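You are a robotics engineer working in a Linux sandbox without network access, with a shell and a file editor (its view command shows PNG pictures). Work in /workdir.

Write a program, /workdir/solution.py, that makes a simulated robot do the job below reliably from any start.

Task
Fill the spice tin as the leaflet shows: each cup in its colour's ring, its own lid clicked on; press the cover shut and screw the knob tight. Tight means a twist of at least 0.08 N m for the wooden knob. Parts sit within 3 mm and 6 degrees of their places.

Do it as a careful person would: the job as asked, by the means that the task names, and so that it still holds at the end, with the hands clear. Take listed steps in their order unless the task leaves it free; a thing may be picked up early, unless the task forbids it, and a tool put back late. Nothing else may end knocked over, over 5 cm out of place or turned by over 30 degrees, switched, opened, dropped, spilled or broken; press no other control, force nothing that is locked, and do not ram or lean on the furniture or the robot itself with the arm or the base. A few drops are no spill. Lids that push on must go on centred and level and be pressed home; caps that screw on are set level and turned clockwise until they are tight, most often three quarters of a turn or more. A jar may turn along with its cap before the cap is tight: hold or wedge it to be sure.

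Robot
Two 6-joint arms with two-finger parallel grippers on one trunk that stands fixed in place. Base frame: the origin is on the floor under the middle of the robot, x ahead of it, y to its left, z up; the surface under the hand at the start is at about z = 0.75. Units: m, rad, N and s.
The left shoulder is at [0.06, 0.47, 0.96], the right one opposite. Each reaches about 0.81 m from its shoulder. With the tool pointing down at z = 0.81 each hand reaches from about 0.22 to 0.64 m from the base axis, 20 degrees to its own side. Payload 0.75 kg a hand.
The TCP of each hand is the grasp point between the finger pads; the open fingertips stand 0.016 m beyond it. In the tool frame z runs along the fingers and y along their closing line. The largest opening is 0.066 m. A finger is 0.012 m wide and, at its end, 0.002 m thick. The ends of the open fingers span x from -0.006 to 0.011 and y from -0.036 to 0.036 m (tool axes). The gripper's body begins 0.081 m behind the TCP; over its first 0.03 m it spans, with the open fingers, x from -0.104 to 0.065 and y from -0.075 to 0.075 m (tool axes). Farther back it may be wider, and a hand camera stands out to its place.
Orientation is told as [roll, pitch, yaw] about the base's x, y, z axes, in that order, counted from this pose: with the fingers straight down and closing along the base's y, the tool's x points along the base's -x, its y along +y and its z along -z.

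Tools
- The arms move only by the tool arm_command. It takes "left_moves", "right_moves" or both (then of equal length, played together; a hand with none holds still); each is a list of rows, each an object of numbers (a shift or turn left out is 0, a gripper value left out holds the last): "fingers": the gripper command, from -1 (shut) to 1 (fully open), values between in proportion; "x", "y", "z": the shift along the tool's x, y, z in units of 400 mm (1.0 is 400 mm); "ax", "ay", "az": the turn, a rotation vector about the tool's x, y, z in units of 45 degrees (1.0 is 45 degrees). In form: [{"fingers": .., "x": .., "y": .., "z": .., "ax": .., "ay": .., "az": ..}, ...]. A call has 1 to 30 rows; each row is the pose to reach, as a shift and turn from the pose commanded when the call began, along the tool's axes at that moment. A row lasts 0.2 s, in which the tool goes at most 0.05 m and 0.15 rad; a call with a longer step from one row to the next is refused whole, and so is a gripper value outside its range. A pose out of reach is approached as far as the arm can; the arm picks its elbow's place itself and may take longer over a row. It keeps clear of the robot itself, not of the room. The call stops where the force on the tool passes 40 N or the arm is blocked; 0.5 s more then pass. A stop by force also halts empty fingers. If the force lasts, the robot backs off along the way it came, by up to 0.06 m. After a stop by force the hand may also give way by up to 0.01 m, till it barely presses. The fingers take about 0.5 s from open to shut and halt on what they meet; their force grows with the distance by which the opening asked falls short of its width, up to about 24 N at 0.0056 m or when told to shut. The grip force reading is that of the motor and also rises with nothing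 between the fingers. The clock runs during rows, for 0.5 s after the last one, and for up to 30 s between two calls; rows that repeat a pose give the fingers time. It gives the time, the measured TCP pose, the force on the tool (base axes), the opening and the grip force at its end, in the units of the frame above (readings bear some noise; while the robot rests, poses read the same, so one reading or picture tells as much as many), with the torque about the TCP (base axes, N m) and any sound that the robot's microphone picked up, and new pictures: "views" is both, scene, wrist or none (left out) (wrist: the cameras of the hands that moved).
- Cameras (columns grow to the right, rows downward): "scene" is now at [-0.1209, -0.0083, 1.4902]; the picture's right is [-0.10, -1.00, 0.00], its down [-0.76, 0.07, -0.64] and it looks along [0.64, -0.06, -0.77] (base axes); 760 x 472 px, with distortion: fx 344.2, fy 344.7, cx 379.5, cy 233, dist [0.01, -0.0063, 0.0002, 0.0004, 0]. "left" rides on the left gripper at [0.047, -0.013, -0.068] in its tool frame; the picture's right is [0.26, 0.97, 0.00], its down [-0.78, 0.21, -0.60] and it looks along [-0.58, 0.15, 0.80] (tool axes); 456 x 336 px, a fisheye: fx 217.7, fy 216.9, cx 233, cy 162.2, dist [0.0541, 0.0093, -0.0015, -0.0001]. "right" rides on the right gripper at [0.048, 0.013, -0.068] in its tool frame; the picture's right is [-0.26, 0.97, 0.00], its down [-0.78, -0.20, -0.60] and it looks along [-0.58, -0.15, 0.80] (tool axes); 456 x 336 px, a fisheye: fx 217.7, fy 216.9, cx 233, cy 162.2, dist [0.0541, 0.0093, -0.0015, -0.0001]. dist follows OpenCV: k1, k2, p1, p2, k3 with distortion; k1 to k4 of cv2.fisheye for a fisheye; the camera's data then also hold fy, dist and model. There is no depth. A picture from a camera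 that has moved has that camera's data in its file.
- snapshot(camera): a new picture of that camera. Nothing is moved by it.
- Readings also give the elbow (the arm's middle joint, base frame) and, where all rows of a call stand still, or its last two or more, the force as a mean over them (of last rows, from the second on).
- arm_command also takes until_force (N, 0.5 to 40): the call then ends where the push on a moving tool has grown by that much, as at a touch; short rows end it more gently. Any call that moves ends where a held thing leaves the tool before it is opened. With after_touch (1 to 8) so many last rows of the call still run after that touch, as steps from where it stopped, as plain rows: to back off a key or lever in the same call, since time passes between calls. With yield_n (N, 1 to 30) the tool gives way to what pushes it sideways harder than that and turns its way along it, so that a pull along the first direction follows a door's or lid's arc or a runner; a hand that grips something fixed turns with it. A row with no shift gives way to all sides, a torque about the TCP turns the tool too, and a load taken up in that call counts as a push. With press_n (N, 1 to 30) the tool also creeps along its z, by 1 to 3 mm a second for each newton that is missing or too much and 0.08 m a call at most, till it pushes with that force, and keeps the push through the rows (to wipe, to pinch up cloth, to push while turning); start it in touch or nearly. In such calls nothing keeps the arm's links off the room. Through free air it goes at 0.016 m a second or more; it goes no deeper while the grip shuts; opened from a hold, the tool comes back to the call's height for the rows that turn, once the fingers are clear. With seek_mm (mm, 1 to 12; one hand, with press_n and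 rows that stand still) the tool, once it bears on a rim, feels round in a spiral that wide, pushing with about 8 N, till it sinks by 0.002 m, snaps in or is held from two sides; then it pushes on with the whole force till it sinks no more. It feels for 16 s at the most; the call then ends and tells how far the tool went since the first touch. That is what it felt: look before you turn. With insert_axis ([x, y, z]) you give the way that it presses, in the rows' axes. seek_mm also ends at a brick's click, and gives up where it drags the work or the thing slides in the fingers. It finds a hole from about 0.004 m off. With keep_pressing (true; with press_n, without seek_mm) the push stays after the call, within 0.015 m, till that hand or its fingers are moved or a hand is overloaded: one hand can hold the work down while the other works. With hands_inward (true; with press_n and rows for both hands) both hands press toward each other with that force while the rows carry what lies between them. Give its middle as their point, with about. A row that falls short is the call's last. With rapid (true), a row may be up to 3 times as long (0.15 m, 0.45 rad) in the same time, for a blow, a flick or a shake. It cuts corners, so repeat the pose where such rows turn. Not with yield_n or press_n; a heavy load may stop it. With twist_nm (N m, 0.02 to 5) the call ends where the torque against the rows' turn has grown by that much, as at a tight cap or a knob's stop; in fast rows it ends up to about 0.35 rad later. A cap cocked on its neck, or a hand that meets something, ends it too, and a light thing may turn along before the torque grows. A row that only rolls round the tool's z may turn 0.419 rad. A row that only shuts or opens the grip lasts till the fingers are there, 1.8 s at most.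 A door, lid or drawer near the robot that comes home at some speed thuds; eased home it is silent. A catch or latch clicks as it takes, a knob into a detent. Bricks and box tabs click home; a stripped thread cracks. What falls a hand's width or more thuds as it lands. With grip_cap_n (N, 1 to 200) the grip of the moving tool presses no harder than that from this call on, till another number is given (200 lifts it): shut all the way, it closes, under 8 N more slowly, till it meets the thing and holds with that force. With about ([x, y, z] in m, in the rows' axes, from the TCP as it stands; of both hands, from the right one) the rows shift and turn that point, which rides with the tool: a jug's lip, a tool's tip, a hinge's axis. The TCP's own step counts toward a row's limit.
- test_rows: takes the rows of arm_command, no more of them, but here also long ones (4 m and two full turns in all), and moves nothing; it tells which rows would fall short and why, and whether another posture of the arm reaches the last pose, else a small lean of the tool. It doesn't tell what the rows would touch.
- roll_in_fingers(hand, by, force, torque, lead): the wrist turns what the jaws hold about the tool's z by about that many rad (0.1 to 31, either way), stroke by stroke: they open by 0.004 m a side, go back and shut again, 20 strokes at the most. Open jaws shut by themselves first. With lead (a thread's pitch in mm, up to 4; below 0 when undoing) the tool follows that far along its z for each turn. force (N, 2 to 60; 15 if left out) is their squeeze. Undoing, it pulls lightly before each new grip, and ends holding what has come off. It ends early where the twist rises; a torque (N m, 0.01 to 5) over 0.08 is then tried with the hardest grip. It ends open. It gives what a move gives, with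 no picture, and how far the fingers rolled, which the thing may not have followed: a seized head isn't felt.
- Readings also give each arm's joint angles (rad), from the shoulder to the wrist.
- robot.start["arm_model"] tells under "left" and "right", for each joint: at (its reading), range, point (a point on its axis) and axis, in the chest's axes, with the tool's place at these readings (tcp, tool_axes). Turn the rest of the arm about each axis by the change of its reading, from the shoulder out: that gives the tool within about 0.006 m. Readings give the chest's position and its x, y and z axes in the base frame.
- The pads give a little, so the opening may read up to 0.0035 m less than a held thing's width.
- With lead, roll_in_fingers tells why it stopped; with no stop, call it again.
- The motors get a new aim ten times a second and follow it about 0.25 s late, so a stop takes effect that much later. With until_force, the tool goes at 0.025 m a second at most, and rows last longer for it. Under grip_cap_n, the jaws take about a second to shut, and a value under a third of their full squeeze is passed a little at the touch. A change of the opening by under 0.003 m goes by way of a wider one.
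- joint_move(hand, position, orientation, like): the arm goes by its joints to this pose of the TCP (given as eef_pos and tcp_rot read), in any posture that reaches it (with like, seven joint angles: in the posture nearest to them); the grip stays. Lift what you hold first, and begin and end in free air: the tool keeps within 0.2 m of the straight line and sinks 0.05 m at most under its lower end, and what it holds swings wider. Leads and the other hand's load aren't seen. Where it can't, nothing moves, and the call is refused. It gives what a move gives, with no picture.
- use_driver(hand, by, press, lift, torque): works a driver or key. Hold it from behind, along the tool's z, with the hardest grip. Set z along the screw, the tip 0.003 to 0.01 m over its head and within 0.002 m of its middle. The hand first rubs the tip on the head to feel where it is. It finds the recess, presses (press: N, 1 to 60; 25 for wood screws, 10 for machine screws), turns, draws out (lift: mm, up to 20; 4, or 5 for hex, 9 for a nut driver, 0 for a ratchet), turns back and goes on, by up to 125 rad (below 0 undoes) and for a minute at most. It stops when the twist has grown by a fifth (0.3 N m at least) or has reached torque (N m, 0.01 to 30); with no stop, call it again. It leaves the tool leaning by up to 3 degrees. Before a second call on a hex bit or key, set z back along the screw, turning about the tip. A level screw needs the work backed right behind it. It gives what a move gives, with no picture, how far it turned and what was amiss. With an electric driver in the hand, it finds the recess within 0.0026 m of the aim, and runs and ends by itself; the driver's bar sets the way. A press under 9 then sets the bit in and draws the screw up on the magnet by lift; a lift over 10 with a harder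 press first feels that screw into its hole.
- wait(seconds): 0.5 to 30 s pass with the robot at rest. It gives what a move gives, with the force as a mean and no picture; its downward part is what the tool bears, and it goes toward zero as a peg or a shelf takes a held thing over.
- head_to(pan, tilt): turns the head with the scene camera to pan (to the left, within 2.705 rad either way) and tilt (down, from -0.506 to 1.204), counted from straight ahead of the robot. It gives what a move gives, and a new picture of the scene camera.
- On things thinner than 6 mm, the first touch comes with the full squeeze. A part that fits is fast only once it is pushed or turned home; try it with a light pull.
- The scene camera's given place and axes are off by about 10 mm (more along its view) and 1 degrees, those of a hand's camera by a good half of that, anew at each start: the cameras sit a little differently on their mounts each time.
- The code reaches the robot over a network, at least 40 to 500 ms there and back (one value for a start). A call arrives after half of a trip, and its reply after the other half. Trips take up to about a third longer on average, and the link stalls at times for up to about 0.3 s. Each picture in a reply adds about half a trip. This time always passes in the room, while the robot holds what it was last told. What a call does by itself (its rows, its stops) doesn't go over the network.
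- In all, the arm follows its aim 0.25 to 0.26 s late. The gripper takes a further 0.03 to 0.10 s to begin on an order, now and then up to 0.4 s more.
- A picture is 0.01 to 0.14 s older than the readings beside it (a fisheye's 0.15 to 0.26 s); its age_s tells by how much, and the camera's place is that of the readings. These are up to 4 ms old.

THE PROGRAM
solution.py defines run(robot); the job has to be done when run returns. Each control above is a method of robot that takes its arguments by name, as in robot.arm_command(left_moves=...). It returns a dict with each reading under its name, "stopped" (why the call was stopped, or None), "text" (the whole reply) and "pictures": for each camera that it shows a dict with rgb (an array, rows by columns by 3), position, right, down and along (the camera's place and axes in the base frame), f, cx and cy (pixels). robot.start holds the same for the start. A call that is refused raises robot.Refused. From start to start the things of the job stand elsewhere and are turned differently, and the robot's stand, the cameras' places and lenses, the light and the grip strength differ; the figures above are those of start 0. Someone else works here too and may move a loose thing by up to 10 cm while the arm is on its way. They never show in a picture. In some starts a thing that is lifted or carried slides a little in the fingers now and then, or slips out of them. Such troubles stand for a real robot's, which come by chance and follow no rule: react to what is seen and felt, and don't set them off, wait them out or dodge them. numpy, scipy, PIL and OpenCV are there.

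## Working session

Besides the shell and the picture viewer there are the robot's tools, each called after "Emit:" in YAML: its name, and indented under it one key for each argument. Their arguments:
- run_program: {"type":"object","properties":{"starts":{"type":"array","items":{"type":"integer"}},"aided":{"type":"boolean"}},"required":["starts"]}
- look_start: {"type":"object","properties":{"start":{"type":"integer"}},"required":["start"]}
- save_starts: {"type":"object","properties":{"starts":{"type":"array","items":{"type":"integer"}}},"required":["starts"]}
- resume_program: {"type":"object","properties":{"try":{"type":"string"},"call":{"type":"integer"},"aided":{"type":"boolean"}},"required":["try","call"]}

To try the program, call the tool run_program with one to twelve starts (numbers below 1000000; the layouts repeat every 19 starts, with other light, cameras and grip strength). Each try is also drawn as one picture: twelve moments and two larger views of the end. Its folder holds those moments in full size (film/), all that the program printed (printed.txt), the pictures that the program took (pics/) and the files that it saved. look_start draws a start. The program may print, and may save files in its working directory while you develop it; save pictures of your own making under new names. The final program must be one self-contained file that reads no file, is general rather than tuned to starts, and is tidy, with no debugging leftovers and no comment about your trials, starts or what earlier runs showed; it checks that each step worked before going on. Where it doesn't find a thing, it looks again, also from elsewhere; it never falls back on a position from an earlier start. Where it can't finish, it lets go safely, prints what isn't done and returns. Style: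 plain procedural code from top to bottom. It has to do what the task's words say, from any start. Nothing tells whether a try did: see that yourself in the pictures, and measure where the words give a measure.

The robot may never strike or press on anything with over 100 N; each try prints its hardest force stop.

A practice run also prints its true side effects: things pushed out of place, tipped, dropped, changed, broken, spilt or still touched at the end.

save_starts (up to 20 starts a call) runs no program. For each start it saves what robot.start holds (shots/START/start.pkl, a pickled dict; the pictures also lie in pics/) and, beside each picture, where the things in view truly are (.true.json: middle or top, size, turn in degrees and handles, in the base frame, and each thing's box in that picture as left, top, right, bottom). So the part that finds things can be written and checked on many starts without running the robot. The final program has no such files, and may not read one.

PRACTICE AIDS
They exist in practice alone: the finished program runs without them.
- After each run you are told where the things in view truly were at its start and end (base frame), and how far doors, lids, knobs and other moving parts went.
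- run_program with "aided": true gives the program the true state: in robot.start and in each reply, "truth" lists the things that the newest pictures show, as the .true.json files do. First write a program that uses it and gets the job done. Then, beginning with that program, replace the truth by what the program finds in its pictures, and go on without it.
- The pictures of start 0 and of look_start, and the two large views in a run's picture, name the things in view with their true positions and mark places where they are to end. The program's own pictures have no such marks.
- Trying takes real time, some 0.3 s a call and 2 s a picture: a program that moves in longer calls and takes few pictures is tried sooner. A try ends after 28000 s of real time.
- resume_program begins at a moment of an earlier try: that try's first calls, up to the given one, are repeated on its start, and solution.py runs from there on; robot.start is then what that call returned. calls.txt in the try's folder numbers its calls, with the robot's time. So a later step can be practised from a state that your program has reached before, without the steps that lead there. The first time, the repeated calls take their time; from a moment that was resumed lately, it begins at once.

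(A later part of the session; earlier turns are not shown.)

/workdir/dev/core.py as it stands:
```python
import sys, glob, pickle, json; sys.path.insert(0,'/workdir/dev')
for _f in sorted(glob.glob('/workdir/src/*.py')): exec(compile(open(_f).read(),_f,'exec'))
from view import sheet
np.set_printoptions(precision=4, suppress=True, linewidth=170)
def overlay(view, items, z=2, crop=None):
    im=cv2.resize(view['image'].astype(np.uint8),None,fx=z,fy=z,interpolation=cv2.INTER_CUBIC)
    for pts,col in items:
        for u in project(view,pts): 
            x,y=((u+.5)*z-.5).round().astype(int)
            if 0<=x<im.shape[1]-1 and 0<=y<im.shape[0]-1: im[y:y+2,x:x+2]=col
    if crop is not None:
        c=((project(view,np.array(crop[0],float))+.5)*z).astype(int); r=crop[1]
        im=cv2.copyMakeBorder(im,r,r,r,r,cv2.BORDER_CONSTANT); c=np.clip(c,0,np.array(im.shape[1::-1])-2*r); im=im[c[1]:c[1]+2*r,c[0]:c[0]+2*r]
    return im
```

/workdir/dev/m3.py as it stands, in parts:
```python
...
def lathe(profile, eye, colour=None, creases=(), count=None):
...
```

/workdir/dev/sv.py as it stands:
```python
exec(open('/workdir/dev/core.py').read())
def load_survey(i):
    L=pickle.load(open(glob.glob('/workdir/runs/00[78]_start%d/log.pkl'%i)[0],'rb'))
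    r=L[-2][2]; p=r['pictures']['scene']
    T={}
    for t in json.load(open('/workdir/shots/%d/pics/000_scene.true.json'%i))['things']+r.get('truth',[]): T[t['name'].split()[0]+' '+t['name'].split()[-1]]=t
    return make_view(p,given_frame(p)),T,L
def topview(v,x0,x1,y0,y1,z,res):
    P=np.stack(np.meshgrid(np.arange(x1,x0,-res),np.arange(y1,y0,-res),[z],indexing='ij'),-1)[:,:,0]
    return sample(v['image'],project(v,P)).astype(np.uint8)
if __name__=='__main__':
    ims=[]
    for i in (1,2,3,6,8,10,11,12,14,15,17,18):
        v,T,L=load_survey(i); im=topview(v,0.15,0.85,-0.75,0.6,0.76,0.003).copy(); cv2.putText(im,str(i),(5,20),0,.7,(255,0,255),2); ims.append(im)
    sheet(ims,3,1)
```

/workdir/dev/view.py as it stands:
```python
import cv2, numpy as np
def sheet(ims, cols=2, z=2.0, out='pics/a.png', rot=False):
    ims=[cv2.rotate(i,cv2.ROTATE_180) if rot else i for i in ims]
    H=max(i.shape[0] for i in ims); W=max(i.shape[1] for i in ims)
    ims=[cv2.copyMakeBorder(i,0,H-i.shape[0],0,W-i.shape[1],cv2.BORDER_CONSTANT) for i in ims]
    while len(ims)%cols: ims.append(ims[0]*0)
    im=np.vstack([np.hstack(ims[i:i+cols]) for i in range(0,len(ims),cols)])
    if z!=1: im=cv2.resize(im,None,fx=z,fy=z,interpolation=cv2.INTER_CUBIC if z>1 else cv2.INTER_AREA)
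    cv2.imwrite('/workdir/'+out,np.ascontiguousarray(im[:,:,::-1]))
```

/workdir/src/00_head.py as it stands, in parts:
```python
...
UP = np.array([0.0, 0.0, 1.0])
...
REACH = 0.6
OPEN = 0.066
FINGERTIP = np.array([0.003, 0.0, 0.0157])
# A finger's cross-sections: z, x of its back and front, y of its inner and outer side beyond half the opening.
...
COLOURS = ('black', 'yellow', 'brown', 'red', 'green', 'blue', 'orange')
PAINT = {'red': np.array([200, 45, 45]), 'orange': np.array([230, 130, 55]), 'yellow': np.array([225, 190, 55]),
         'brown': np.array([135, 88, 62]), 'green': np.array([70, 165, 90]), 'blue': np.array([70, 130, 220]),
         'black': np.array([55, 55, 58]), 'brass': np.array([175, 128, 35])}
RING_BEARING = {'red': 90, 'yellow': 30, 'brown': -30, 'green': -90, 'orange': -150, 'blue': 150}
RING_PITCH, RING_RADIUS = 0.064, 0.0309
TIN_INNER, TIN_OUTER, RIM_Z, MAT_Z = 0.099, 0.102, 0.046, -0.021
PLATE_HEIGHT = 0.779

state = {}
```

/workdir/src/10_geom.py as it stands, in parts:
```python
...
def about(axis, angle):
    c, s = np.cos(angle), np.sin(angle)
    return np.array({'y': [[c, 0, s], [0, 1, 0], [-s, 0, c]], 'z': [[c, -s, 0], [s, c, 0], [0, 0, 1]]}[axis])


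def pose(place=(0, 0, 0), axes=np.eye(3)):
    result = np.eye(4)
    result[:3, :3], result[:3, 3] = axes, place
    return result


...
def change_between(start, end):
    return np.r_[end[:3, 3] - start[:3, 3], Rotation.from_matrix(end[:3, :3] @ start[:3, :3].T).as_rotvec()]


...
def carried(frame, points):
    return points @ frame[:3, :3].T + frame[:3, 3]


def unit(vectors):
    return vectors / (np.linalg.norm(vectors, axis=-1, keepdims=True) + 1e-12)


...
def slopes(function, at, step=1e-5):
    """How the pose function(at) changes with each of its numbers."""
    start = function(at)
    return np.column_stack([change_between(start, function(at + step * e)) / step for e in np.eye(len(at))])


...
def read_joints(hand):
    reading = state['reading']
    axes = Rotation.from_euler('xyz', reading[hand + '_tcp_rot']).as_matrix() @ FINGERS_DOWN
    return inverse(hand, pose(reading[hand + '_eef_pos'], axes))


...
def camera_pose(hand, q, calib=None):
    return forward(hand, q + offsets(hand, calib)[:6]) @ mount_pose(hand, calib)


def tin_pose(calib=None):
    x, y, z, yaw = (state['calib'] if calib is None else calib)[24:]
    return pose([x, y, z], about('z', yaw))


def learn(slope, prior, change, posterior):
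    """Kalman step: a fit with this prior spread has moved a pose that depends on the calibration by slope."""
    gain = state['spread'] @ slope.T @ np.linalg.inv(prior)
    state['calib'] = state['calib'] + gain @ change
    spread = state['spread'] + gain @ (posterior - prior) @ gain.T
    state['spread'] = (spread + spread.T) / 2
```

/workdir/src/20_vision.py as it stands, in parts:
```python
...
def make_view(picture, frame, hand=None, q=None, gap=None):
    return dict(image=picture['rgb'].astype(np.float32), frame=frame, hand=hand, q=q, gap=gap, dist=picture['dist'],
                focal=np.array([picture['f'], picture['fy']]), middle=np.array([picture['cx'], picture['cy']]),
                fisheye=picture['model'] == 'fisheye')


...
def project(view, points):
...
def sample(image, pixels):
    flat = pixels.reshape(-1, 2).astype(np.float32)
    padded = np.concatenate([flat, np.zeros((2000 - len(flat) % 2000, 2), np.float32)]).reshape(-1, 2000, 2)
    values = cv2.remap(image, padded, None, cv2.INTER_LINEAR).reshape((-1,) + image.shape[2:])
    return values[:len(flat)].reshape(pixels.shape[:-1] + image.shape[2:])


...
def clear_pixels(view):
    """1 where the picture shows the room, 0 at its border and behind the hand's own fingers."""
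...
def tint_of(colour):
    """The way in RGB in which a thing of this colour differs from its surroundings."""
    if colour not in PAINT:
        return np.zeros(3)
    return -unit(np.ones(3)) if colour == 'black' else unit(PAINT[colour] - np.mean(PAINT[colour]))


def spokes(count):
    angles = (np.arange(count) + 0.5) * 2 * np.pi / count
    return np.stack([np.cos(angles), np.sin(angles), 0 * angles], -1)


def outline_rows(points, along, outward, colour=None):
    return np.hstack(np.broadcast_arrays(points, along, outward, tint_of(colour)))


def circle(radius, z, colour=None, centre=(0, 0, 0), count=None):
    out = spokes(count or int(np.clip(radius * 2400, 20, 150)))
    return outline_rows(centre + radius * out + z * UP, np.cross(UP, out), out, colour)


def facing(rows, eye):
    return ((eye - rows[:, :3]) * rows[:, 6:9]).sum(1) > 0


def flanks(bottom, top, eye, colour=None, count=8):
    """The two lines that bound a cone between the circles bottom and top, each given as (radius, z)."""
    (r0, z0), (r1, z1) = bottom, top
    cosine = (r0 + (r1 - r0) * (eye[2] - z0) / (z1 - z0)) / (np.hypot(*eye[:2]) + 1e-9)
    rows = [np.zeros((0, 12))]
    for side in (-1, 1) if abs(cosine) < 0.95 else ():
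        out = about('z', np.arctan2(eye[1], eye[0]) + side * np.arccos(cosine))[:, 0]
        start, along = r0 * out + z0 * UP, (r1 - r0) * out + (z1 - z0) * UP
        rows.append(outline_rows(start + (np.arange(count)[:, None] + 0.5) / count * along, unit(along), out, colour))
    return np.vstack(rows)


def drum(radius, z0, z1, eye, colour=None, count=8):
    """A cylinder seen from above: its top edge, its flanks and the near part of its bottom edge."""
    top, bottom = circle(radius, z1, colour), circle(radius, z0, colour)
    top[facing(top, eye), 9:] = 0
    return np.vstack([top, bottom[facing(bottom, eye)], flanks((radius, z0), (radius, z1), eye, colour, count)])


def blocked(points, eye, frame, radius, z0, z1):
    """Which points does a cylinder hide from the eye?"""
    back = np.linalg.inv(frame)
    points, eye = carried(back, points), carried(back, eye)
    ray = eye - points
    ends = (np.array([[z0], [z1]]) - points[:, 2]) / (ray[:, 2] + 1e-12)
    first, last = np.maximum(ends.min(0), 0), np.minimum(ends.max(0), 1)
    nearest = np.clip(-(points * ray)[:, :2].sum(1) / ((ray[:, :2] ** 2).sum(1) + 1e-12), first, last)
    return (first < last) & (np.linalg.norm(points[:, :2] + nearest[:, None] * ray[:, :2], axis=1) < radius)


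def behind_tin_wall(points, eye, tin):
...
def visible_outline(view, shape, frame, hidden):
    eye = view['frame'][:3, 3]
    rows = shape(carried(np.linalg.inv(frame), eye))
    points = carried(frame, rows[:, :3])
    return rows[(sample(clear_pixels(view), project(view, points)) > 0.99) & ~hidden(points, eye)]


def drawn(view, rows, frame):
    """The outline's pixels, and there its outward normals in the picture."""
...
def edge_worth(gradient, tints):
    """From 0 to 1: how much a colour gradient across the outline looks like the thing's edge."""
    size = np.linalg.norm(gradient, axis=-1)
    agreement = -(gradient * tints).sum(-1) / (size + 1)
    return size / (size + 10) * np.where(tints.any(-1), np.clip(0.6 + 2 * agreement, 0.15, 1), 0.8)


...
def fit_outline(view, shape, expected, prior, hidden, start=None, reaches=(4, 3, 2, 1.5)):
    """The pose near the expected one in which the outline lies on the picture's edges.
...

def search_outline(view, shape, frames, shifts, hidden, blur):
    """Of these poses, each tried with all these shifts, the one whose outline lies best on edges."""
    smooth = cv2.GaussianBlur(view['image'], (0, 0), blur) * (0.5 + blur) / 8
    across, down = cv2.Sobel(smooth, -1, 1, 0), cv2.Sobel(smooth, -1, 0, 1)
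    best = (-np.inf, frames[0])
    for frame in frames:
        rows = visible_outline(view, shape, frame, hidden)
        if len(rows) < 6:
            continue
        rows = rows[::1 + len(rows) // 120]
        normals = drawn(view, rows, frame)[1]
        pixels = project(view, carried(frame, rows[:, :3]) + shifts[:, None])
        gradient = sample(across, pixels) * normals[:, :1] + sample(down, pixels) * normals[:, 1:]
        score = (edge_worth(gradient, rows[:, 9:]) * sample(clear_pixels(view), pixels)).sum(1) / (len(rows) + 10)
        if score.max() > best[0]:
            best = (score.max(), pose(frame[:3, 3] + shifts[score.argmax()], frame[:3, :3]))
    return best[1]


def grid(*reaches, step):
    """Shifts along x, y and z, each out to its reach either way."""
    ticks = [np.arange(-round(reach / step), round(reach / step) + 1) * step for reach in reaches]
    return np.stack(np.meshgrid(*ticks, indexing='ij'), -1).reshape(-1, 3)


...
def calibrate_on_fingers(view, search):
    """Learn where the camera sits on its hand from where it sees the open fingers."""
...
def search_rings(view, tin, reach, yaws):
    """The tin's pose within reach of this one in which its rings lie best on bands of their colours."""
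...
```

```bash
cd /workdir; python - <<'EOF'
s=open('src/20_vision.py').read()
old=s[s.index("def facing(rows"):s.index("def flanks")]
s=s.replace(old,"")
old=s[s.index("def drum("):s.index("def blocked")]
new='''def lathe(profile, eye, colour=None, creases=()):
    """The outline of a turned body with this profile of (radius, z) from its foot up, and the creases named."""
    profile = np.array(profile)
    faces = unit(np.diff(np.vstack([profile[:1] * [0, 1], profile, profile[-1:] * [0, 1]]), axis=0)[:, ::-1] * [1, -1])
    parts = [flanks(a, b, eye, colour, int(np.clip(600 * (b[1] - a[1]), 2, 10)))
             for a, b in zip(profile, profile[1:]) if b[1] > a[1]]
    for i, (radius, z) in enumerate(profile):
        rows = circle(radius, z, colour)
        normals = [rows[:, 6:9] * face[0] + UP * face[1] for face in faces[i:i + 2]]
        lower, upper = (((eye - rows[:, :3]) * normal).sum(1) > 0 for normal in normals)
        rows[:, 6:9] = sum(normals)
        rows[lower & upper, 9:] = 0
        parts.append(rows[(lower != upper) | lower & (i in creases)])
    rows = np.vstack(parts)
    rays = rows[:, None, :3] + np.geomspace(0.0005, 0.04, 20)[:, None] * unit(eye - rows[:, :3])[:, None]
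    body = np.interp(rays[..., 2], profile[:, 1], profile[:, 0], 0, 0)
    return rows[(np.hypot(rays[..., 0], rays[..., 1]) > body - 0.0002).all(1)]


'''
s=s.replace(old,new)
open('src/20_vision.py','w').write(s)
s=open('src/00_head.py').read()
old=s[s.index("PAINT = "):s.index("RING_BEARING")]
new='''PAINT = {'red': (200, 45, 45), 'orange': (230, 130, 55), 'yellow': (225, 190, 55), 'brown': (135, 88, 62),
         'green': (70, 165, 90), 'blue': (70, 130, 220), 'black': (55, 55, 58), 'brass': (175, 128, 35),
         'wooden': (70, 52, 44), 'steel': (150, 150, 150)}
'''
s=s.replace(old,new)
s=s.replace("\nstate = {}","""PROFILE = {'cup': [(24, 0), (24, 42)], 'lid': [(27, 0), (27, 12)],
           'pestle': [(7, 0), (7, 18), (5.5, 45), (7, 50.5), (7, 54.5), (3.6, 58)], 'spoon': [(3.5, 0), (3.5, 30)],
           'cover': [(105, 0), (105, 11.7), (13, 11.7), (13, 22), (11.5, 23.5), (2.5, 23.5), (2.5, 31.5)],
           'knob': [(9.5, 0), (9.5, 12), (14.6, 15), (14.8, 24), (11, 28)]}
CREASES = {'cup': [1], 'lid': [1], 'pestle': [], 'spoon': [], 'cover': [1, 2, 3], 'knob': [3, 4]}
SIZE = {'cup': (0.024, 0.042), 'lid': (0.027, 0.012), 'pestle': (0.007, 0.058), 'spoon': (0.0095, 0.057),
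        'cover': (0.105, 0.012), 'knob': (0.015, 0.028)}
PARTS = ([('brass', 'spoon'), ('brass', 'pestle')] + [(colour, kind) for kind in ('cup', 'lid') for colour in COLOURS]
         + [('steel', 'cover'), ('wooden', 'knob')])

state = {}""")
open('src/00_head.py','w').write(s)
s=open('src/20_vision.py').read()
s=s.replace("""    if colour not in PAINT:
        return np.zeros(3)
    return -unit(np.ones(3)) if colour == 'black' else unit(PAINT[colour] - np.mean(PAINT[colour]))
""","""    if colour in ('black', 'wooden'):
        return -unit(np.ones(3))
    return unit(PAINT[colour] - np.mean(PAINT[colour])) if colour else np.zeros(3)
""")
open('src/20_vision.py','w').write(s)
EOF
cat > src/25_things.py <<'EOF'


# ---------------------------------------------------------------- finding things

def shape_of(part, in_hand=False):
    """The part's outline as a function of the eye's place in its frame."""
    colour, kind = part

    def outline(eye):
        rows = lathe(np.array(PROFILE[kind]) / 1000, eye, colour, CREASES[kind])
        if kind == 'spoon':
            out, along = spokes(36)[:, [0, 2, 1]], np.cross(UP, spokes(36))[:, [0, 2, 1]]
            bowl = outline_rows(BOWL_MIDDLE + out * BOWL_SIZE, unit(along * BOWL_SIZE), out, colour)
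            rows = np.vstack([rows[rows[:, 2] < 0.028], bowl[bowl[:, 2] > 0.032]])
        return rows[rows[:, 2] > 0.02] if colour == 'brass' and not in_hand else rows
    return outline
EOF
sed -i "s/^PARTS = /BOWL_MIDDLE, BOWL_SIZE = np.array([0, 0, 0.043]), np.array([0.0093, 0, 0.0135])\nPARTS = /" src/00_head.py
cat > dev/col2.py <<'EOF'
exec(open('/workdir/dev/sv.py').read().split("if __name__")[0])
def tpose(t):
    return pose(np.array(t['centre'])-UP*t['size'][2]/2,about('z',np.radians(t['yaw'])))
def scene_view(i):
    v,T,L=load_survey(i)
    tin=search_rings(v,pose([0.42,-0.05,PLATE_HEIGHT]),0.3,np.radians([-4,0,4]))
    prior=np.diag([.004,.004,.001,.002,.002,.04])**2
    seen,post,share,n=fit_outline(v,rings_outline,tin,prior,lambda p,e:behind_tin_wall(p,e,tin),reaches=(1.5,1.5,1,1))
    true=pose(np.array(T['brass pestle']['centre'])-[.12,.17,.008])
    v['frame']=true@np.linalg.inv(seen)@v['frame']
    v['white']=np.percentile(sample(v['image'],project(v,carried(true,0.135*spokes(60)+MAT_Z*UP))),70,axis=0)
    return v,T,true
def feats(c,white):
    c=np.log((c+8)/white); return np.stack([c[...,0]-c[...,1],c[...,2]-c[...,1],c.max(-1)],-1)
if __name__=='__main__':
    F={}; E=[]
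    for i in range(19):
        v,T,tin=scene_view(i)
        for part in PARTS[:-2]:
            t=T[' '.join(part)]
            if t['centre'][0]<0.24: continue
            f=search_outline(v,shape_of(part),[tpose(t)],grid(.016,.016,0,step=.001),nothing_hidden,0.6)
            rows=visible_outline(v,shape_of(part),f,nothing_hidden); rows=rows[rows[:,9:].any(1)]
            px,nn=drawn(v,rows,f); F.setdefault(part,[]).append(np.median(feats(sample(v['image'],px-1.7*nn),v['white']),0)); E.append((f-tpose(t))[:2,3])
    for p in F: print(p,np.median(F[p],0).round(2),np.std(F[p],0).round(2),'paint',feats(np.array(PAINT[p[0]]),np.ones(3)*200).round(2))
    print(np.percentile(np.abs(E),[50,90,99],axis=0)*1e3)
EOF
python dev/col2.py
```

```text
('brass', 'spoon') [ 0.23 -0.67 -0.44] [0.03 0.07 0.09] paint [ 0.3  -1.15 -0.09]
('brass', 'pestle') [ 0.18 -0.6  -0.2 ] [0.05 0.14 0.07] paint [ 0.3  -1.15 -0.09]
('black', 'cup') [ 0.01 -0.05 -1.46] [0.03 0.05 0.11] paint [ 0.    0.05 -1.11]
('yellow', 'cup') [ 0.17 -0.71 -0.35] [0.02 0.07 0.07] paint [ 0.16 -1.15  0.15]
('brown', 'cup') [ 0.26 -0.2  -0.99] [0.03 0.04 0.08] paint [ 0.4  -0.32 -0.34]
('red', 'cup') [ 0.64 -0.07 -0.55] [0.07 0.04 0.07] paint [1.37 0.   0.04]
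('green', 'cup') [-0.42 -0.39 -0.81] [0.07 0.05 0.14] paint [-0.8  -0.57 -0.15]
('blue', 'cup') [-0.27  0.42 -0.68] [0.06 0.07 0.11] paint [-0.57  0.5   0.13]
('orange', 'cup') [ 0.46 -0.45 -0.41] [0.04 0.09 0.07] paint [ 0.55 -0.78  0.17]
('black', 'lid') [-0.01  0.02 -1.17] [0.03 0.04 0.1 ] paint [ 0.    0.05 -1.11]
('yellow', 'lid') [ 0.12 -0.87  0.02] [0.02 0.08 0.07] paint [ 0.16 -1.15  0.15]
('brown', 'lid') [ 0.31 -0.25 -0.45] [0.02 0.03 0.15] paint [ 0.4  -0.32 -0.34]
('red', 'lid') [ 1.05 -0.1  -0.17] [0.09 0.03 0.09] paint [1.37 0.   0.04]
('green', 'lid') [-0.57 -0.42 -0.28] [0.05 0.02 0.07] paint [-0.8  -0.57 -0.15]
('blue', 'lid') [-0.39  0.49 -0.17] [0.07 0.05 0.16] paint [-0.57  0.5   0.13]
('orange', 'lid') [ 0.44 -0.57  0.02] [0.07 0.09 0.07] paint [ 0.55 -0.78  0.17]
[[ 1.    2.  ]
 [ 4.    8.  ]
 [11.38 16.  ]]
```

```bash
cd /workdir; python - <<'EOF'
s=open('src/00_head.py').read()
old=s[s.index("PAINT = "):s.index("RING_BEARING")]
new='''# How the parts look beside a mat of (200, 200, 200).
PAINT = {'red': (165, 45, 43), 'orange': (200, 119, 58), 'yellow': (198, 172, 60), 'brown': (120, 86, 65),
         'green': (73, 143, 88), 'blue': (58, 94, 163), 'black': (54, 54, 55), 'brass': (145, 110, 42),
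         'wooden': (58, 45, 40), 'steel': (130, 130, 130)}
'''
s=s.replace(old,new)
s=s.replace("PLATE_HEIGHT = 0.779\n","PLATE_HEIGHT, TABLE_Z = 0.779, -0.031\n")
s=s.replace("OPEN = 0.066\n","PLATFORM_EDGE, PLATFORM_TOP = 0.18, 0.835\nOPEN = 0.066\n")
open('src/00_head.py','w').write(s)

s=open('src/20_vision.py').read()
old=s[s.index("def search_outline("):s.index("def grid(")]
new='''def outline_scores(view, rows, frame, shifts, blur, like=None):
    """For each shift, how well the outline lies on edges and, given a likeness picture, round its own colour."""
    if blur not in view:
        smooth = cv2.GaussianBlur(view['image'], (0, 0), blur) * (0.5 + blur) / 8
        view[blur] = cv2.Sobel(smooth, -1, 1, 0), cv2.Sobel(smooth, -1, 0, 1)
    rows = rows[::1 + len(rows) // 90]
    normals = drawn(view, rows, frame)[1]
    pixels = project(view, carried(frame, rows[:, :3]) + shifts[:, None])
    gradient = sample(view[blur][0], pixels) * normals[:, :1] + sample(view[blur][1], pixels) * normals[:, 1:]
    clear = sample(clear_pixels(view), pixels)
    score = (edge_worth(gradient, rows[:, 9:]) * clear).sum(1) / (0.8 * clear.sum(1) + 0.2 * len(rows))
    if like is not None:
        clear = clear * rows[:, 9:].any(1)
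        score *= np.sqrt((sample(like, pixels - (1 + blur) * normals) * clear).sum(1) / (clear.sum(1) + 1))
    return score


def search_outline(view, shape, frames, shifts, hidden, blur, like=None):
    """Of these poses, each tried with all these shifts, the one whose outline fits best."""
    best = (-np.inf, frames[0])
    for frame in frames:
        rows = visible_outline(view, shape, frame, hidden)
        if len(rows) >= 6:
            score = outline_scores(view, rows, frame, shifts, blur, like)
            if score.max() > best[0]:
                best = (score.max(), pose(frame[:3, 3] + shifts[score.argmax()], frame[:3, :3]))
    return best[1]


'''
s=s.replace(old,new)
open('src/20_vision.py','w').write(s)
EOF
cat >> src/25_things.py <<'EOF'


def likeness(view, part):
    """From 0 to 1, how much each pixel has the part's colour."""
    colour, kind = part
    if colour == 'steel':
        return np.ones(view['image'].shape[:2], np.float32)
    seen, paint = np.log((view['image'] + 8) / view['white']), np.log(np.add(PAINT[colour], 8) / 200)
    chroma, wanted = seen[..., ::2] - seen[..., 1:2], paint[::2] - paint[1]
    strength = np.linalg.norm(wanted)
    along, across = chroma @ unit(wanted) - 0.9 * strength, chroma @ (unit(wanted)[::-1] * [1, -1])
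    shade = seen.max(-1) - paint.max() + (0.45 if kind == 'cup' else 0)
    return np.exp(-0.5 * ((along / (0.08 + 0.3 * strength)) ** 2 + (across / (0.08 + 0.07 * strength)) ** 2
                          + (shade / 0.4) ** 2)).astype(np.float32)


def paint_out(view, points):
    hull = cv2.convexHull(project(view, points).round().astype(np.int32))
    cv2.fillConvexPoly(clear_pixels(view), hull, 0)


def corners_of(frame, radius, z0, z1):
    return carried(frame, np.vstack([radius * spokes(24) + z * UP for z in (z0, z1)]))


def upright(part, place):
    """The part standing at this place as the kit is laid out: the spoon's bowl broad across the tin's y."""
    return pose(place, tin_pose()[:3, :3] @ about('z', -np.pi / 2 if part[1] == 'spoon' else 0))


def table_places(step):
    """The places on the table, at the mat's height, that neither the tin nor the leaflet takes."""
    local = grid(0.33, 0.66, 0, step=step) + [0.03, -0.03, MAT_Z]
    places = carried(tin_pose(), local)
    return places[(np.hypot(*local[:, :2].T) > TIN_OUTER + 0.005) & (leaflet_distance(local) > 0.005)
                  & (places[:, 0] > PLATFORM_EDGE - 0.02)]


def leaflet_distance(local):
    """From points in the tin's frame to the leaflet that leans back behind the mat."""
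    x, y, z = np.moveaxis(local, -1, 0)
    return np.max([0.94 * (0.165 - x) + 0.34 * (z - TABLE_Z), np.abs(y - 0.15) - 0.22, z - 0.26], axis=0)


def apart_from(places, part, others):
    """Which places leave this part clear of the others, given as {part: pose}."""
    free = np.hypot(*(places - tin_pose()[:3, 3])[:, :2].T) > TIN_OUTER + SIZE[part[1]][0] - 0.008
    for other, frame in others.items():
        if other != part:
            free &= np.hypot(*(places - frame[:3, 3])[:, :2].T) > SIZE[part[1]][0] + SIZE[other[1]][0] - 0.012
    return free


def place_scores(view, part, places):
    """How well the picture shows the part standing at each of these places."""
    like, scores, (radius, height) = likeness(view, part), np.zeros(len(places)), SIZE[part[1]]
    body = np.vstack([0.6 * radius * spokes(5) + z * height * UP for z in (0.5, 0.8)])
    pixels = project(view, places[:, None] + body)
    likely = np.flatnonzero((sample(like, pixels) * sample(clear_pixels(view), pixels)).mean(1) > 0.12)
    cells = np.unique((places[likely] / (0.2 * np.linalg.norm(view['frame'][:3, 3] - tin_pose()[:3, 3]))).round(),
                      axis=0, return_inverse=True)[1].ravel()
    for cell in np.unique(cells):
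        chosen = likely[cells == cell]
        frame = upright(part, places[chosen].mean(0))
        rows = shape_of(part)(carried(np.linalg.inv(frame), view['frame'][:3, 3]))
        scores[chosen] = outline_scores(view, rows, frame, places[chosen] - frame[:3, 3],
                                        1.0 if view['fisheye'] else 0.6, like)
    return scores


def spot_things(view, wanted, known):
    """Where the picture shows the wanted parts, given as {part: places to try}; the plainest is taken first."""
    view = dict(view, clear=clear_pixels(view).copy())
    paint_out(view, corners_of(tin_pose(), TIN_OUTER + 0.002, MAT_Z, RIM_Z))
    for y in np.arange(-0.8, 0.8, 0.05):
        paint_out(view, grid(0.03, 0.03, 0, step=0.03) + [PLATFORM_EDGE - 0.025, y, PLATFORM_TOP])
    for part, frame in known.items():
        paint_out(view, corners_of(frame, SIZE[part[1]][0], 0, SIZE[part[1]][1]))
    first = {part: place_scores(view, part, places) for part, places in wanted.items()}
    found = {}
    for part in sorted(wanted, key=lambda part: -first[part].max(initial=0)):
        places = wanted[part][first[part] > 0.1]
        places = places[apart_from(places, part, {**known, **found})]
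        scores = place_scores(view, part, places)
        state.setdefault('scores', {})[part] = scores.max(initial=0)
        if scores.max(initial=0) > 0.15:
            found[part] = upright(part, places[scores.argmax()])
            paint_out(view, corners_of(found[part], SIZE[part[1]][0], 0, SIZE[part[1]][1]))
    return found
EOF
cat > dev/sp1.py <<'EOF'
exec(open('/workdir/dev/col2.py').read().split("if __name__=='__main__':\n    F=")[0])
import time
ims=[]
for i in range(19):
    v,T,tin=scene_view(i); state['calib']=np.r_[np.zeros(24),tin[:3,3],0]; t0=time.time()
    P=table_places(0.003)
    found=spot_things(v,{p:(P if p[1]!='cover' else table_places(0.004)) for p in PARTS},{})
    line=[]
    for p in PARTS:
        sc=state['scores'][p]
        if p[1] in('cover','knob'): line.append('%s %.2f %s'%(p[1],sc,(found[p][:2,3]-tin[:2,3]).round(3) if p in found else None)); continue
        e=np.linalg.norm(found[p][:2,3]-T[' '.join(p)]['centre'][:2])*1e3 if p in found else -1
        if e<0 or e>13 or sc<0.33: line.append('%s-%s %.2f e%d'%(p[0],p[1],sc,e))
    print(i,'%.1fs'%(time.time()-t0),'; '.join(line))
EOF
python dev/sp1.py
```

```text
0 4.4s brown-cup 0.36 e14; cover 0.00 None; knob 0.57 [ 0.081 -0.144]
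1 3.6s brass-spoon 0.54 e206; yellow-cup 0.36 e561; brown-cup 0.48 e282; yellow-lid 0.41 e586; brown-lid 0.32 e748; cover 0.00 None; knob 0.34 [ 0.153 -0.144]
2 4.4s brass-spoon 0.58 e176; brass-pestle 0.69 e184; black-cup 0.32 e6; cover 0.00 None; knob 0.38 [ 0.15  -0.162]
3 4.5s black-cup 0.31 e3; cover 0.00 None; knob 0.34 [0.351 0.426]
4 3.9s cover 0.00 None; knob 0.32 [0.36  0.432]
5 4.4s black-cup 0.23 e775; cover 0.00 None; knob 0.28 [0.009 0.138]
6 4.1s brass-spoon 0.63 e186; brass-pestle 0.74 e172; cover 0.00 None; knob 0.31 [-0.192  0.279]
7 3.9s cover 0.00 None; knob 0.55 [ 0.084 -0.138]
8 3.9s black-cup 0.24 e927; black-lid 0.44 e140; cover 0.00 None; knob 0.38 [ 0.141 -0.06 ]
9 3.7s brass-spoon 0.60 e22; brown-cup 0.39 e20; green-cup 0.50 e14; blue-cup 0.53 e23; orange-cup 0.52 e15; black-lid 0.38 e22; yellow-lid 0.67 e21; brown-lid 0.66 e15; red-lid 0.75 e15; blue-lid 0.64 e19; cover 0.00 None; knob 0.54 [0.144 0.072]
10 4.3s black-cup 0.26 e758; black-lid 0.50 e195; cover 0.00 None; knob 0.50 [0.15 0.03]
11 4.0s cover 0.00 None; knob 0.55 [0.138 0.078]
12 3.6s brass-spoon 0.63 e179; brass-pestle 0.73 e178; black-cup 0.27 e6; brown-cup 0.30 e2; red-cup 0.11 e-1; cover 0.00 None; knob 0.34 [0.345 0.408]
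13 4.1s black-cup 0.26 e922; black-lid 0.37 e197; cover 0.00 None; knob 0.50 [ 0.081 -0.144]
14 3.9s black-cup 0.24 e11; brown-cup 0.33 e140; brown-lid 0.38 e756; cover 0.00 None; knob 0.41 [ 0.057 -0.135]
15 4.6s cover 0.00 None; knob 0.38 [0.348 0.414]
16 3.8s cover 0.00 None; knob 0.31 [0.354 0.432]
17 4.6s cover 0.00 None; knob 0.39 [ 0.138 -0.063]
18 3.9s cover 0.00 None; knob 0.60 [ 0.102 -0.168]
```

```bash
cd /workdir; cat > dev/sp2.py <<'EOF'
exec(open('/workdir/dev/col2.py').read().split("if __name__=='__main__':\n    F=")[0])
ims=[]
for i in (1,9,10,14):
    v,T,tin=scene_view(i); print(v['white'])
    c=project(v,tin[:3,3]).astype(int)
    ims.append(v['image'][c[1]-75:c[1]+65,c[0]-200:c[0]+70].astype(np.uint8))
sheet(ims,2,2.6)
EOF
python dev/sp2.py
```

```text
[214.3498 218.8287 208.8145]
[201.7969 196.9062 184.5191]
[242.8022 249.5053 244.6861]
[253.809  241.9765 211.0171]
```

View /workdir/pics/a.png

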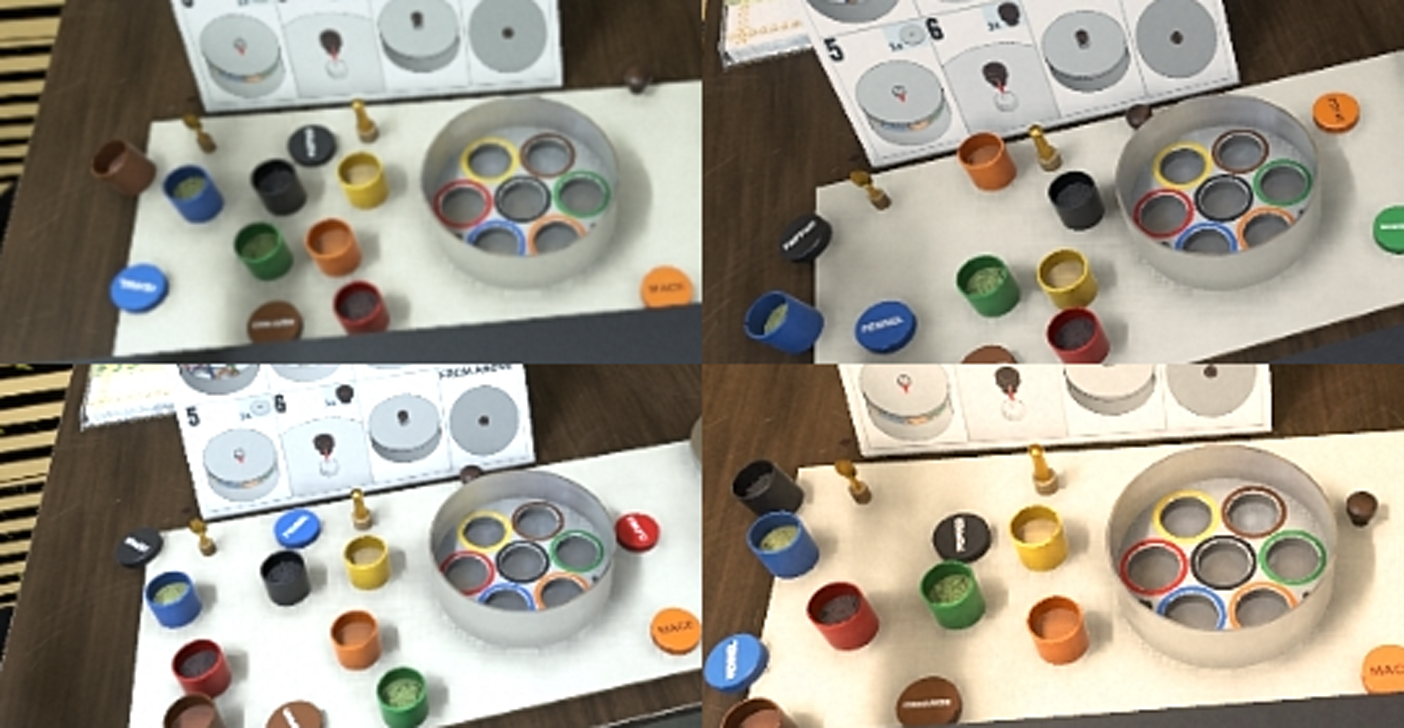

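```bash
cd /workdir; python - <<'EOF'
s=open('src/20_vision.py').read()
old=s[s.index("    score = (edge_worth(gradient, rows[:, 9:]) * clear)"):s.index("def search_outline(")]
new='''    worth = edge_worth(gradient, rows[:, 9:])
    if like is not None:
        inside, outside = (sample(like, pixels + side * (1 + blur) * normals) for side in (-1, 1))
        worth *= np.where(rows[:, 9:].any(1), np.sqrt(inside) * (1 - 0.6 * outside), np.sqrt(inside.mean(1))[:, None])
    return (worth * clear).sum(1) / (0.8 * clear.sum(1) + 0.2 * len(rows))


'''
s=s.replace(old,new)
open('src/20_vision.py','w').write(s)
s=open('src/25_things.py').read()
s=s.replace("local = grid(0.33, 0.66, 0, step=step) + [0.03, -0.03, MAT_Z]","local = grid(0.27, 0.6, 0, step=step) + [0.02, -0.02, MAT_Z]")
open('src/25_things.py','w').write(s)
EOF
cat > dev/sp3.py <<'EOF'
exec(open('/workdir/dev/col2.py').read().split("if __name__=='__main__':\n    F=")[0])
for name,sd,reaches in (('flat',[.001,.002],(1.5,1.5,1,1)),('mid',[.006,.008],(1.5,1.5,1,1)),('free',[.012,.018],(1.5,1.5,1,1)),('free2',[.012,.018],(2,2,1.5,1.5,1.5,1,1))):
  E=[]
  for i in range(19):
    v,T,L=load_survey(i)
    tin=search_rings(v,pose([0.42,-0.05,PLATE_HEIGHT]),0.3,np.radians([-4,0,4]))
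    prior=np.diag([.01,.01,sd[0],sd[1],sd[1],.04])**2
    seen,post,share,n=fit_outline(v,rings_outline,tin,prior,lambda p,e:behind_tin_wall(p,e,tin),reaches=reaches)
    true=pose(np.array(T['brass pestle']['centre'])-[.12,.17,.008])
    v['frame']=true@np.linalg.inv(seen)@v['frame']; e=[]
    for part in PARTS[:-2]:
        t=T[' '.join(part)]
        if t['centre'][0]<0.24 or part[0] not in('red','green','blue','yellow','orange'): continue
        v['white']=np.percentile(sample(v['image'],project(v,carried(true,0.135*spokes(60)+MAT_Z*UP))),70,axis=0)
        f=search_outline(v,shape_of(part),[tpose(t)],grid(.026,.026,0,step=.002),nothing_hidden,0.6,likeness(v,part)); e.append(np.linalg.norm((f-tpose(t))[:2,3]))
    E.append((max(e)*1e3,share*100))
  print(name,np.array(E).T.round(0))
EOF
python dev/sp3.py; python dev/sp1.py
```

```text
flat [[ 8.  6.  9.  6. 12.  7.  8. 14.  8. 23.  3.  4.  6.  4.  6.  6.  4.  4.  6.]
 [88. 82. 80. 83. 78. 89. 87. 71. 90. 62. 85. 90. 91. 87. 89. 87. 85. 86. 91.]]
mid [[ 6.  4.  4.  3.  3.  2.  8.  4.  3. 16.  2.  4.  6.  2.  4.  3.  3.  4.  4.]
 [88. 84. 89. 84. 89. 89. 87. 85. 91. 76. 86. 89. 90. 87. 90. 88. 87. 85. 90.]]
free [[ 6.  4.  4.  2.  2.  3.  6.  3.  2.  4.  2.  4.  6.  2.  4.  2.  4.  4.  4.]
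 [88. 84. 87. 85. 86. 87. 86. 82. 92. 80. 86. 89. 90. 87. 91. 82. 87. 85. 89.]]
free2 [[ 6.  4.  4.  2.  2.  3.  6.  3.  2.  4.  2.  4.  6.  2.  4.  2.  4.  4.  4.]
 [88. 84. 87. 85. 86. 87. 86. 82. 92. 80. 85. 89. 90. 87. 91. 82. 87. 85. 89.]]
0 3.8s brown-cup 0.28 e12; cover 0.53 [ 0.088 -0.368]; knob 0.56 [ 0.08  -0.143]
1 3.2s brass-spoon 0.48 e205; brown-cup 0.44 e280; brown-lid 0.28 e747; cover 0.57 [ 0.076 -0.332]; knob 0.32 [ 0.158 -0.146]
2 3.6s brass-spoon 0.55 e175; brass-pestle 0.63 e185; black-cup 0.30 e6; cover 0.58 [ 0.044 -0.36 ]; knob 0.35 [ 0.149 -0.164]
3 3.7s black-cup 0.30 e4; cover 0.56 [ 0.068 -0.392]; knob 0.27 [-0.196  0.394]
4 3.3s cover 0.57 [ 0.068 -0.38 ]; knob 0.26 [-0.19   0.364]
5 3.9s black-cup 0.20 e770; cover 0.58 [ 0.072 -0.332]; knob 0.26 [0.008 0.139]
6 3.7s brass-spoon 0.59 e181; brass-pestle 0.70 e173; cover 0.51 [ 0.084 -0.368]; knob 0.27 [-0.19   0.517]
7 3.5s yellow-lid 0.71 e14; cover 0.53 [ 0.052 -0.312]; knob 0.56 [ 0.086 -0.137]
8 3.3s black-cup 0.21 e160; brown-cup 0.29 e3; black-lid 0.38 e160; cover 0.52 [ 0.06 -0.42]; knob 0.32 [ 0.143 -0.062]
9 3.3s brass-spoon 0.60 e20; brass-pestle 0.67 e13; black-cup 0.25 e300; brown-cup 0.35 e19; green-cup 0.48 e16; blue-cup 0.52 e22; orange-cup 0.50 e16; black-lid 0.46 e274; yellow-lid 0.66 e23; brown-lid 0.62 e17; red-lid 0.72 e17; blue-lid 0.59 e18; cover 0.50 [ 0.124 -0.368]; knob 0.51 [0.143 0.073]
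10 3.7s black-cup 0.24 e195; black-lid 0.49 e197; cover 0.53 [ 0.108 -0.36 ]; knob 0.47 [0.149 0.031]
11 3.3s cover 0.60 [ 0.104 -0.32 ]; knob 0.52 [0.14  0.079]
12 2.9s brass-spoon 0.62 e178; brass-pestle 0.69 e179; black-cup 0.27 e7; brown-cup 0.31 e1; red-cup 0.14 e-1; cover 0.48 [ 0.072 -0.404]; knob 0.24 [0.26  0.388]
13 3.3s black-cup 0.20 e194; black-lid 0.35 e176; cover 0.59 [ 0.148 -0.3  ]; knob 0.48 [ 0.077 -0.146]
14 3.1s black-cup 0.18 e192; brown-cup 0.32 e142; black-lid 0.21 e188; brown-lid 0.34 e759; cover 0.62 [ 0.052 -0.332]; knob 0.40 [0.05  0.226]
15 3.0s cover 0.51 [ 0.108 -0.352]; knob 0.30 [-0.238 -0.371]
16 2.7s cover 0.60 [ 0.036 -0.328]; knob 0.23 [ 0.278 -0.077]
17 3.2s brass-pestle 0.72 e13; cover 0.56 [ 0.176 -0.264]; knob 0.35 [ 0.137 -0.062]
18 2.8s cover 0.57 [ 0.092 -0.34 ]; knob 0.58 [ 0.101 -0.167]
```

```bash
cd /workdir; cat > src/28_tin.py <<'EOF'


def where(part):
    return tin_pose() @ state['placed'][part] if part in state['placed'] else state['loose'].get(part)


def known_things(but=None):
    return {part: where(part) for part in PARTS if part != but and where(part) is not None}


def hidden_by(things):
    """The test for points that the tin's wall, the robot's platform or one of these things hides."""
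    def hidden(points, eye):
        at_platform = points + (eye - points) * ((PLATFORM_TOP - points[:, 2]) / (eye[2] - points[:, 2]))[:, None]
        result = behind_tin_wall(points, eye, tin_pose()) | (at_platform[:, 0] < PLATFORM_EDGE + 0.003)
        for (_, kind), frame in things.items():
            result |= blocked(points, eye, frame, SIZE[kind][0] + 0.001, 0, SIZE[kind][1] + 0.001)
        return result
    return hidden


def mat_colour(view):
    points = carried(tin_pose(), np.vstack([radius * spokes(60) + MAT_Z * UP for radius in (0.13, 0.15)]))
    pixels = project(view, points[~behind_tin_wall(points, view['frame'][:3, 3], tin_pose())])
    return np.percentile(sample(view['image'], pixels)[sample(clear_pixels(view), pixels) > 0.99], 70, axis=0)


def calibrate_on_tin(view, things, search=False):
    """Learn from the tin's rings in a hand's picture, and set the picture's camera as they tell."""
    hand, tin = view['hand'], tin_pose()
    slope = slopes(lambda calib: view['frame'] @ np.linalg.inv(camera_pose(hand, view['q'], calib)) @ tin_pose(calib),
                   state['calib'])
    prior = slope @ state['spread'] @ slope.T + np.diag([0.0006] * 3 + [0.002] * 3) ** 2
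    start = search_rings(view, tin, 0.05, np.radians([-6, -3, 0, 3, 6])) if search else None
    seen, posterior, share, count = fit_outline(view, rings_outline, tin, prior, hidden_by(things), start)
    state['fit'] = (share, count, change_between(tin, seen))
    if share < 0.6 or count < 25:
        return False
    learn(slope, prior, change_between(tin, seen), posterior)
    view['frame'] = tin_pose() @ np.linalg.inv(seen) @ view['frame']
    return True
EOF
cat > dev/pl.py <<'EOF'
exec(open('/workdir/dev/core.py').read())
from scipy.optimize import least_squares
L=pickle.load(open('runs/009_start12/log.pkl','rb'))
state.update(L[1][3]); state['calib']=np.r_[np.zeros(24),0.35,-0.11,0.779,0]; state['placed']={}; state['loose']={}
state['spread']=np.diag(([.01,.01,.01,.035,.035,.04,.004,.004,.006,.01,.01,.01]*2+[1e-4,1e-4,1e-4,1e-3]))**2
V=[]; n={'left':0,'right':0}
for i,e in enumerate(L):
    if e[0]=='snapshot':
        h=e[1]['camera']; state['reading']=L[i-1][2]; q=read_joints(h); v=make_view(e[2]['pictures'][h],camera_pose(h,q),h,q,.066)
        if n[h]<3: calibrate_on_fingers(v,n[h]==0)
        ok=calibrate_on_tin(v,{},n[h]<2); n[h]+=1; print(h,ok,'%.2f'%state['fit'][0],state['fit'][1],(state['fit'][2]*1e3).round(1),mat_colour(v)); V.append(v)
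ims=[]
for v in (V[5],V[6],V[7],V[10]):
    ys=np.arange(-.3,.4,.01)
    ims.append(overlay(dict(v,image=255*(v['image']/255)**.6),[(np.c_[0*ys+x,ys,0*ys+z],c) for x,z,c in ((.17,.833,(255,0,0)),(.18,.833,(0,255,0)),(.19,.833,(0,0,255)))]+
      [(carried(tin_pose(),np.array([[.165+.36*t,y,TABLE_Z+t] for t in np.arange(0,.28,.01) for y in(-.06,.36)]+[[.165,y,TABLE_Z] for y in np.arange(-.06,.36,.01)])),(255,0,255))],1.5))
sheet(ims,2,1,rot=True)
EOF
python dev/pl.py
```

```text
right True 0.92 337 [-9.6  0.7 -0.3  8.8 30.5 24.9] [232.2692 231.1021 222.4664]
right True 0.94 373 [ 2.7 -1.2  0.3  4.  -3.6  2.2] [226.9311 226.3332 217.3164]
right True 0.96 369 [-2.1  1.2 -0.9  3.7  3.6  2. ] [196.2144 194.5625 185.2492]
right True 0.96 313 [ 0.3 -0.8  0.7  1.3  1.2  1.4] [196.7368 195.0007 183.65  ]
right True 0.92 49 [ 0.6 -0.5 -0.3  0.5  0.1 -0.7] [209.1125 207.4703 197.7551]
right True 0.96 378 [ 0.5 -0.   0.4  0.1 -1.   0.4] [222.3147 221.8531 214.6187]
right True 0.93 371 [-0.2 -0.5  0.2  0.3 -0.5 -0.3] [198.9625 197.3313 190.9648]
right True 0.93 271 [-0.7 -0.2 -0.4 -0.4  0.   0.6] [203.2098 200.9219 190.8281]
left True 0.96 367 [  2.8   1.2   1.3  17.3 -31.4 -35.4] [227.3982 223.2802 208.1542]
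left True 0.97 387 [ 1.7  0.6 -0.8  2.9 -1.9  2.3] [231.9173 229.1338 213.1125]
left True 0.90 267 [ 0.1  0.6 -0.1 -0.9 -0.2 -0.4] [232.3311 228.5029 212.1094]
left True 0.85 257 [ 0.   0.3  0.1 -1.1 -0.5  0.3] [209.1834 206.0362 188.9771]
left True 0.85 265 [-0.4  0.2 -0.  -0.7 -0.7 -0. ] [203.9143 199.683  185.5893]
```

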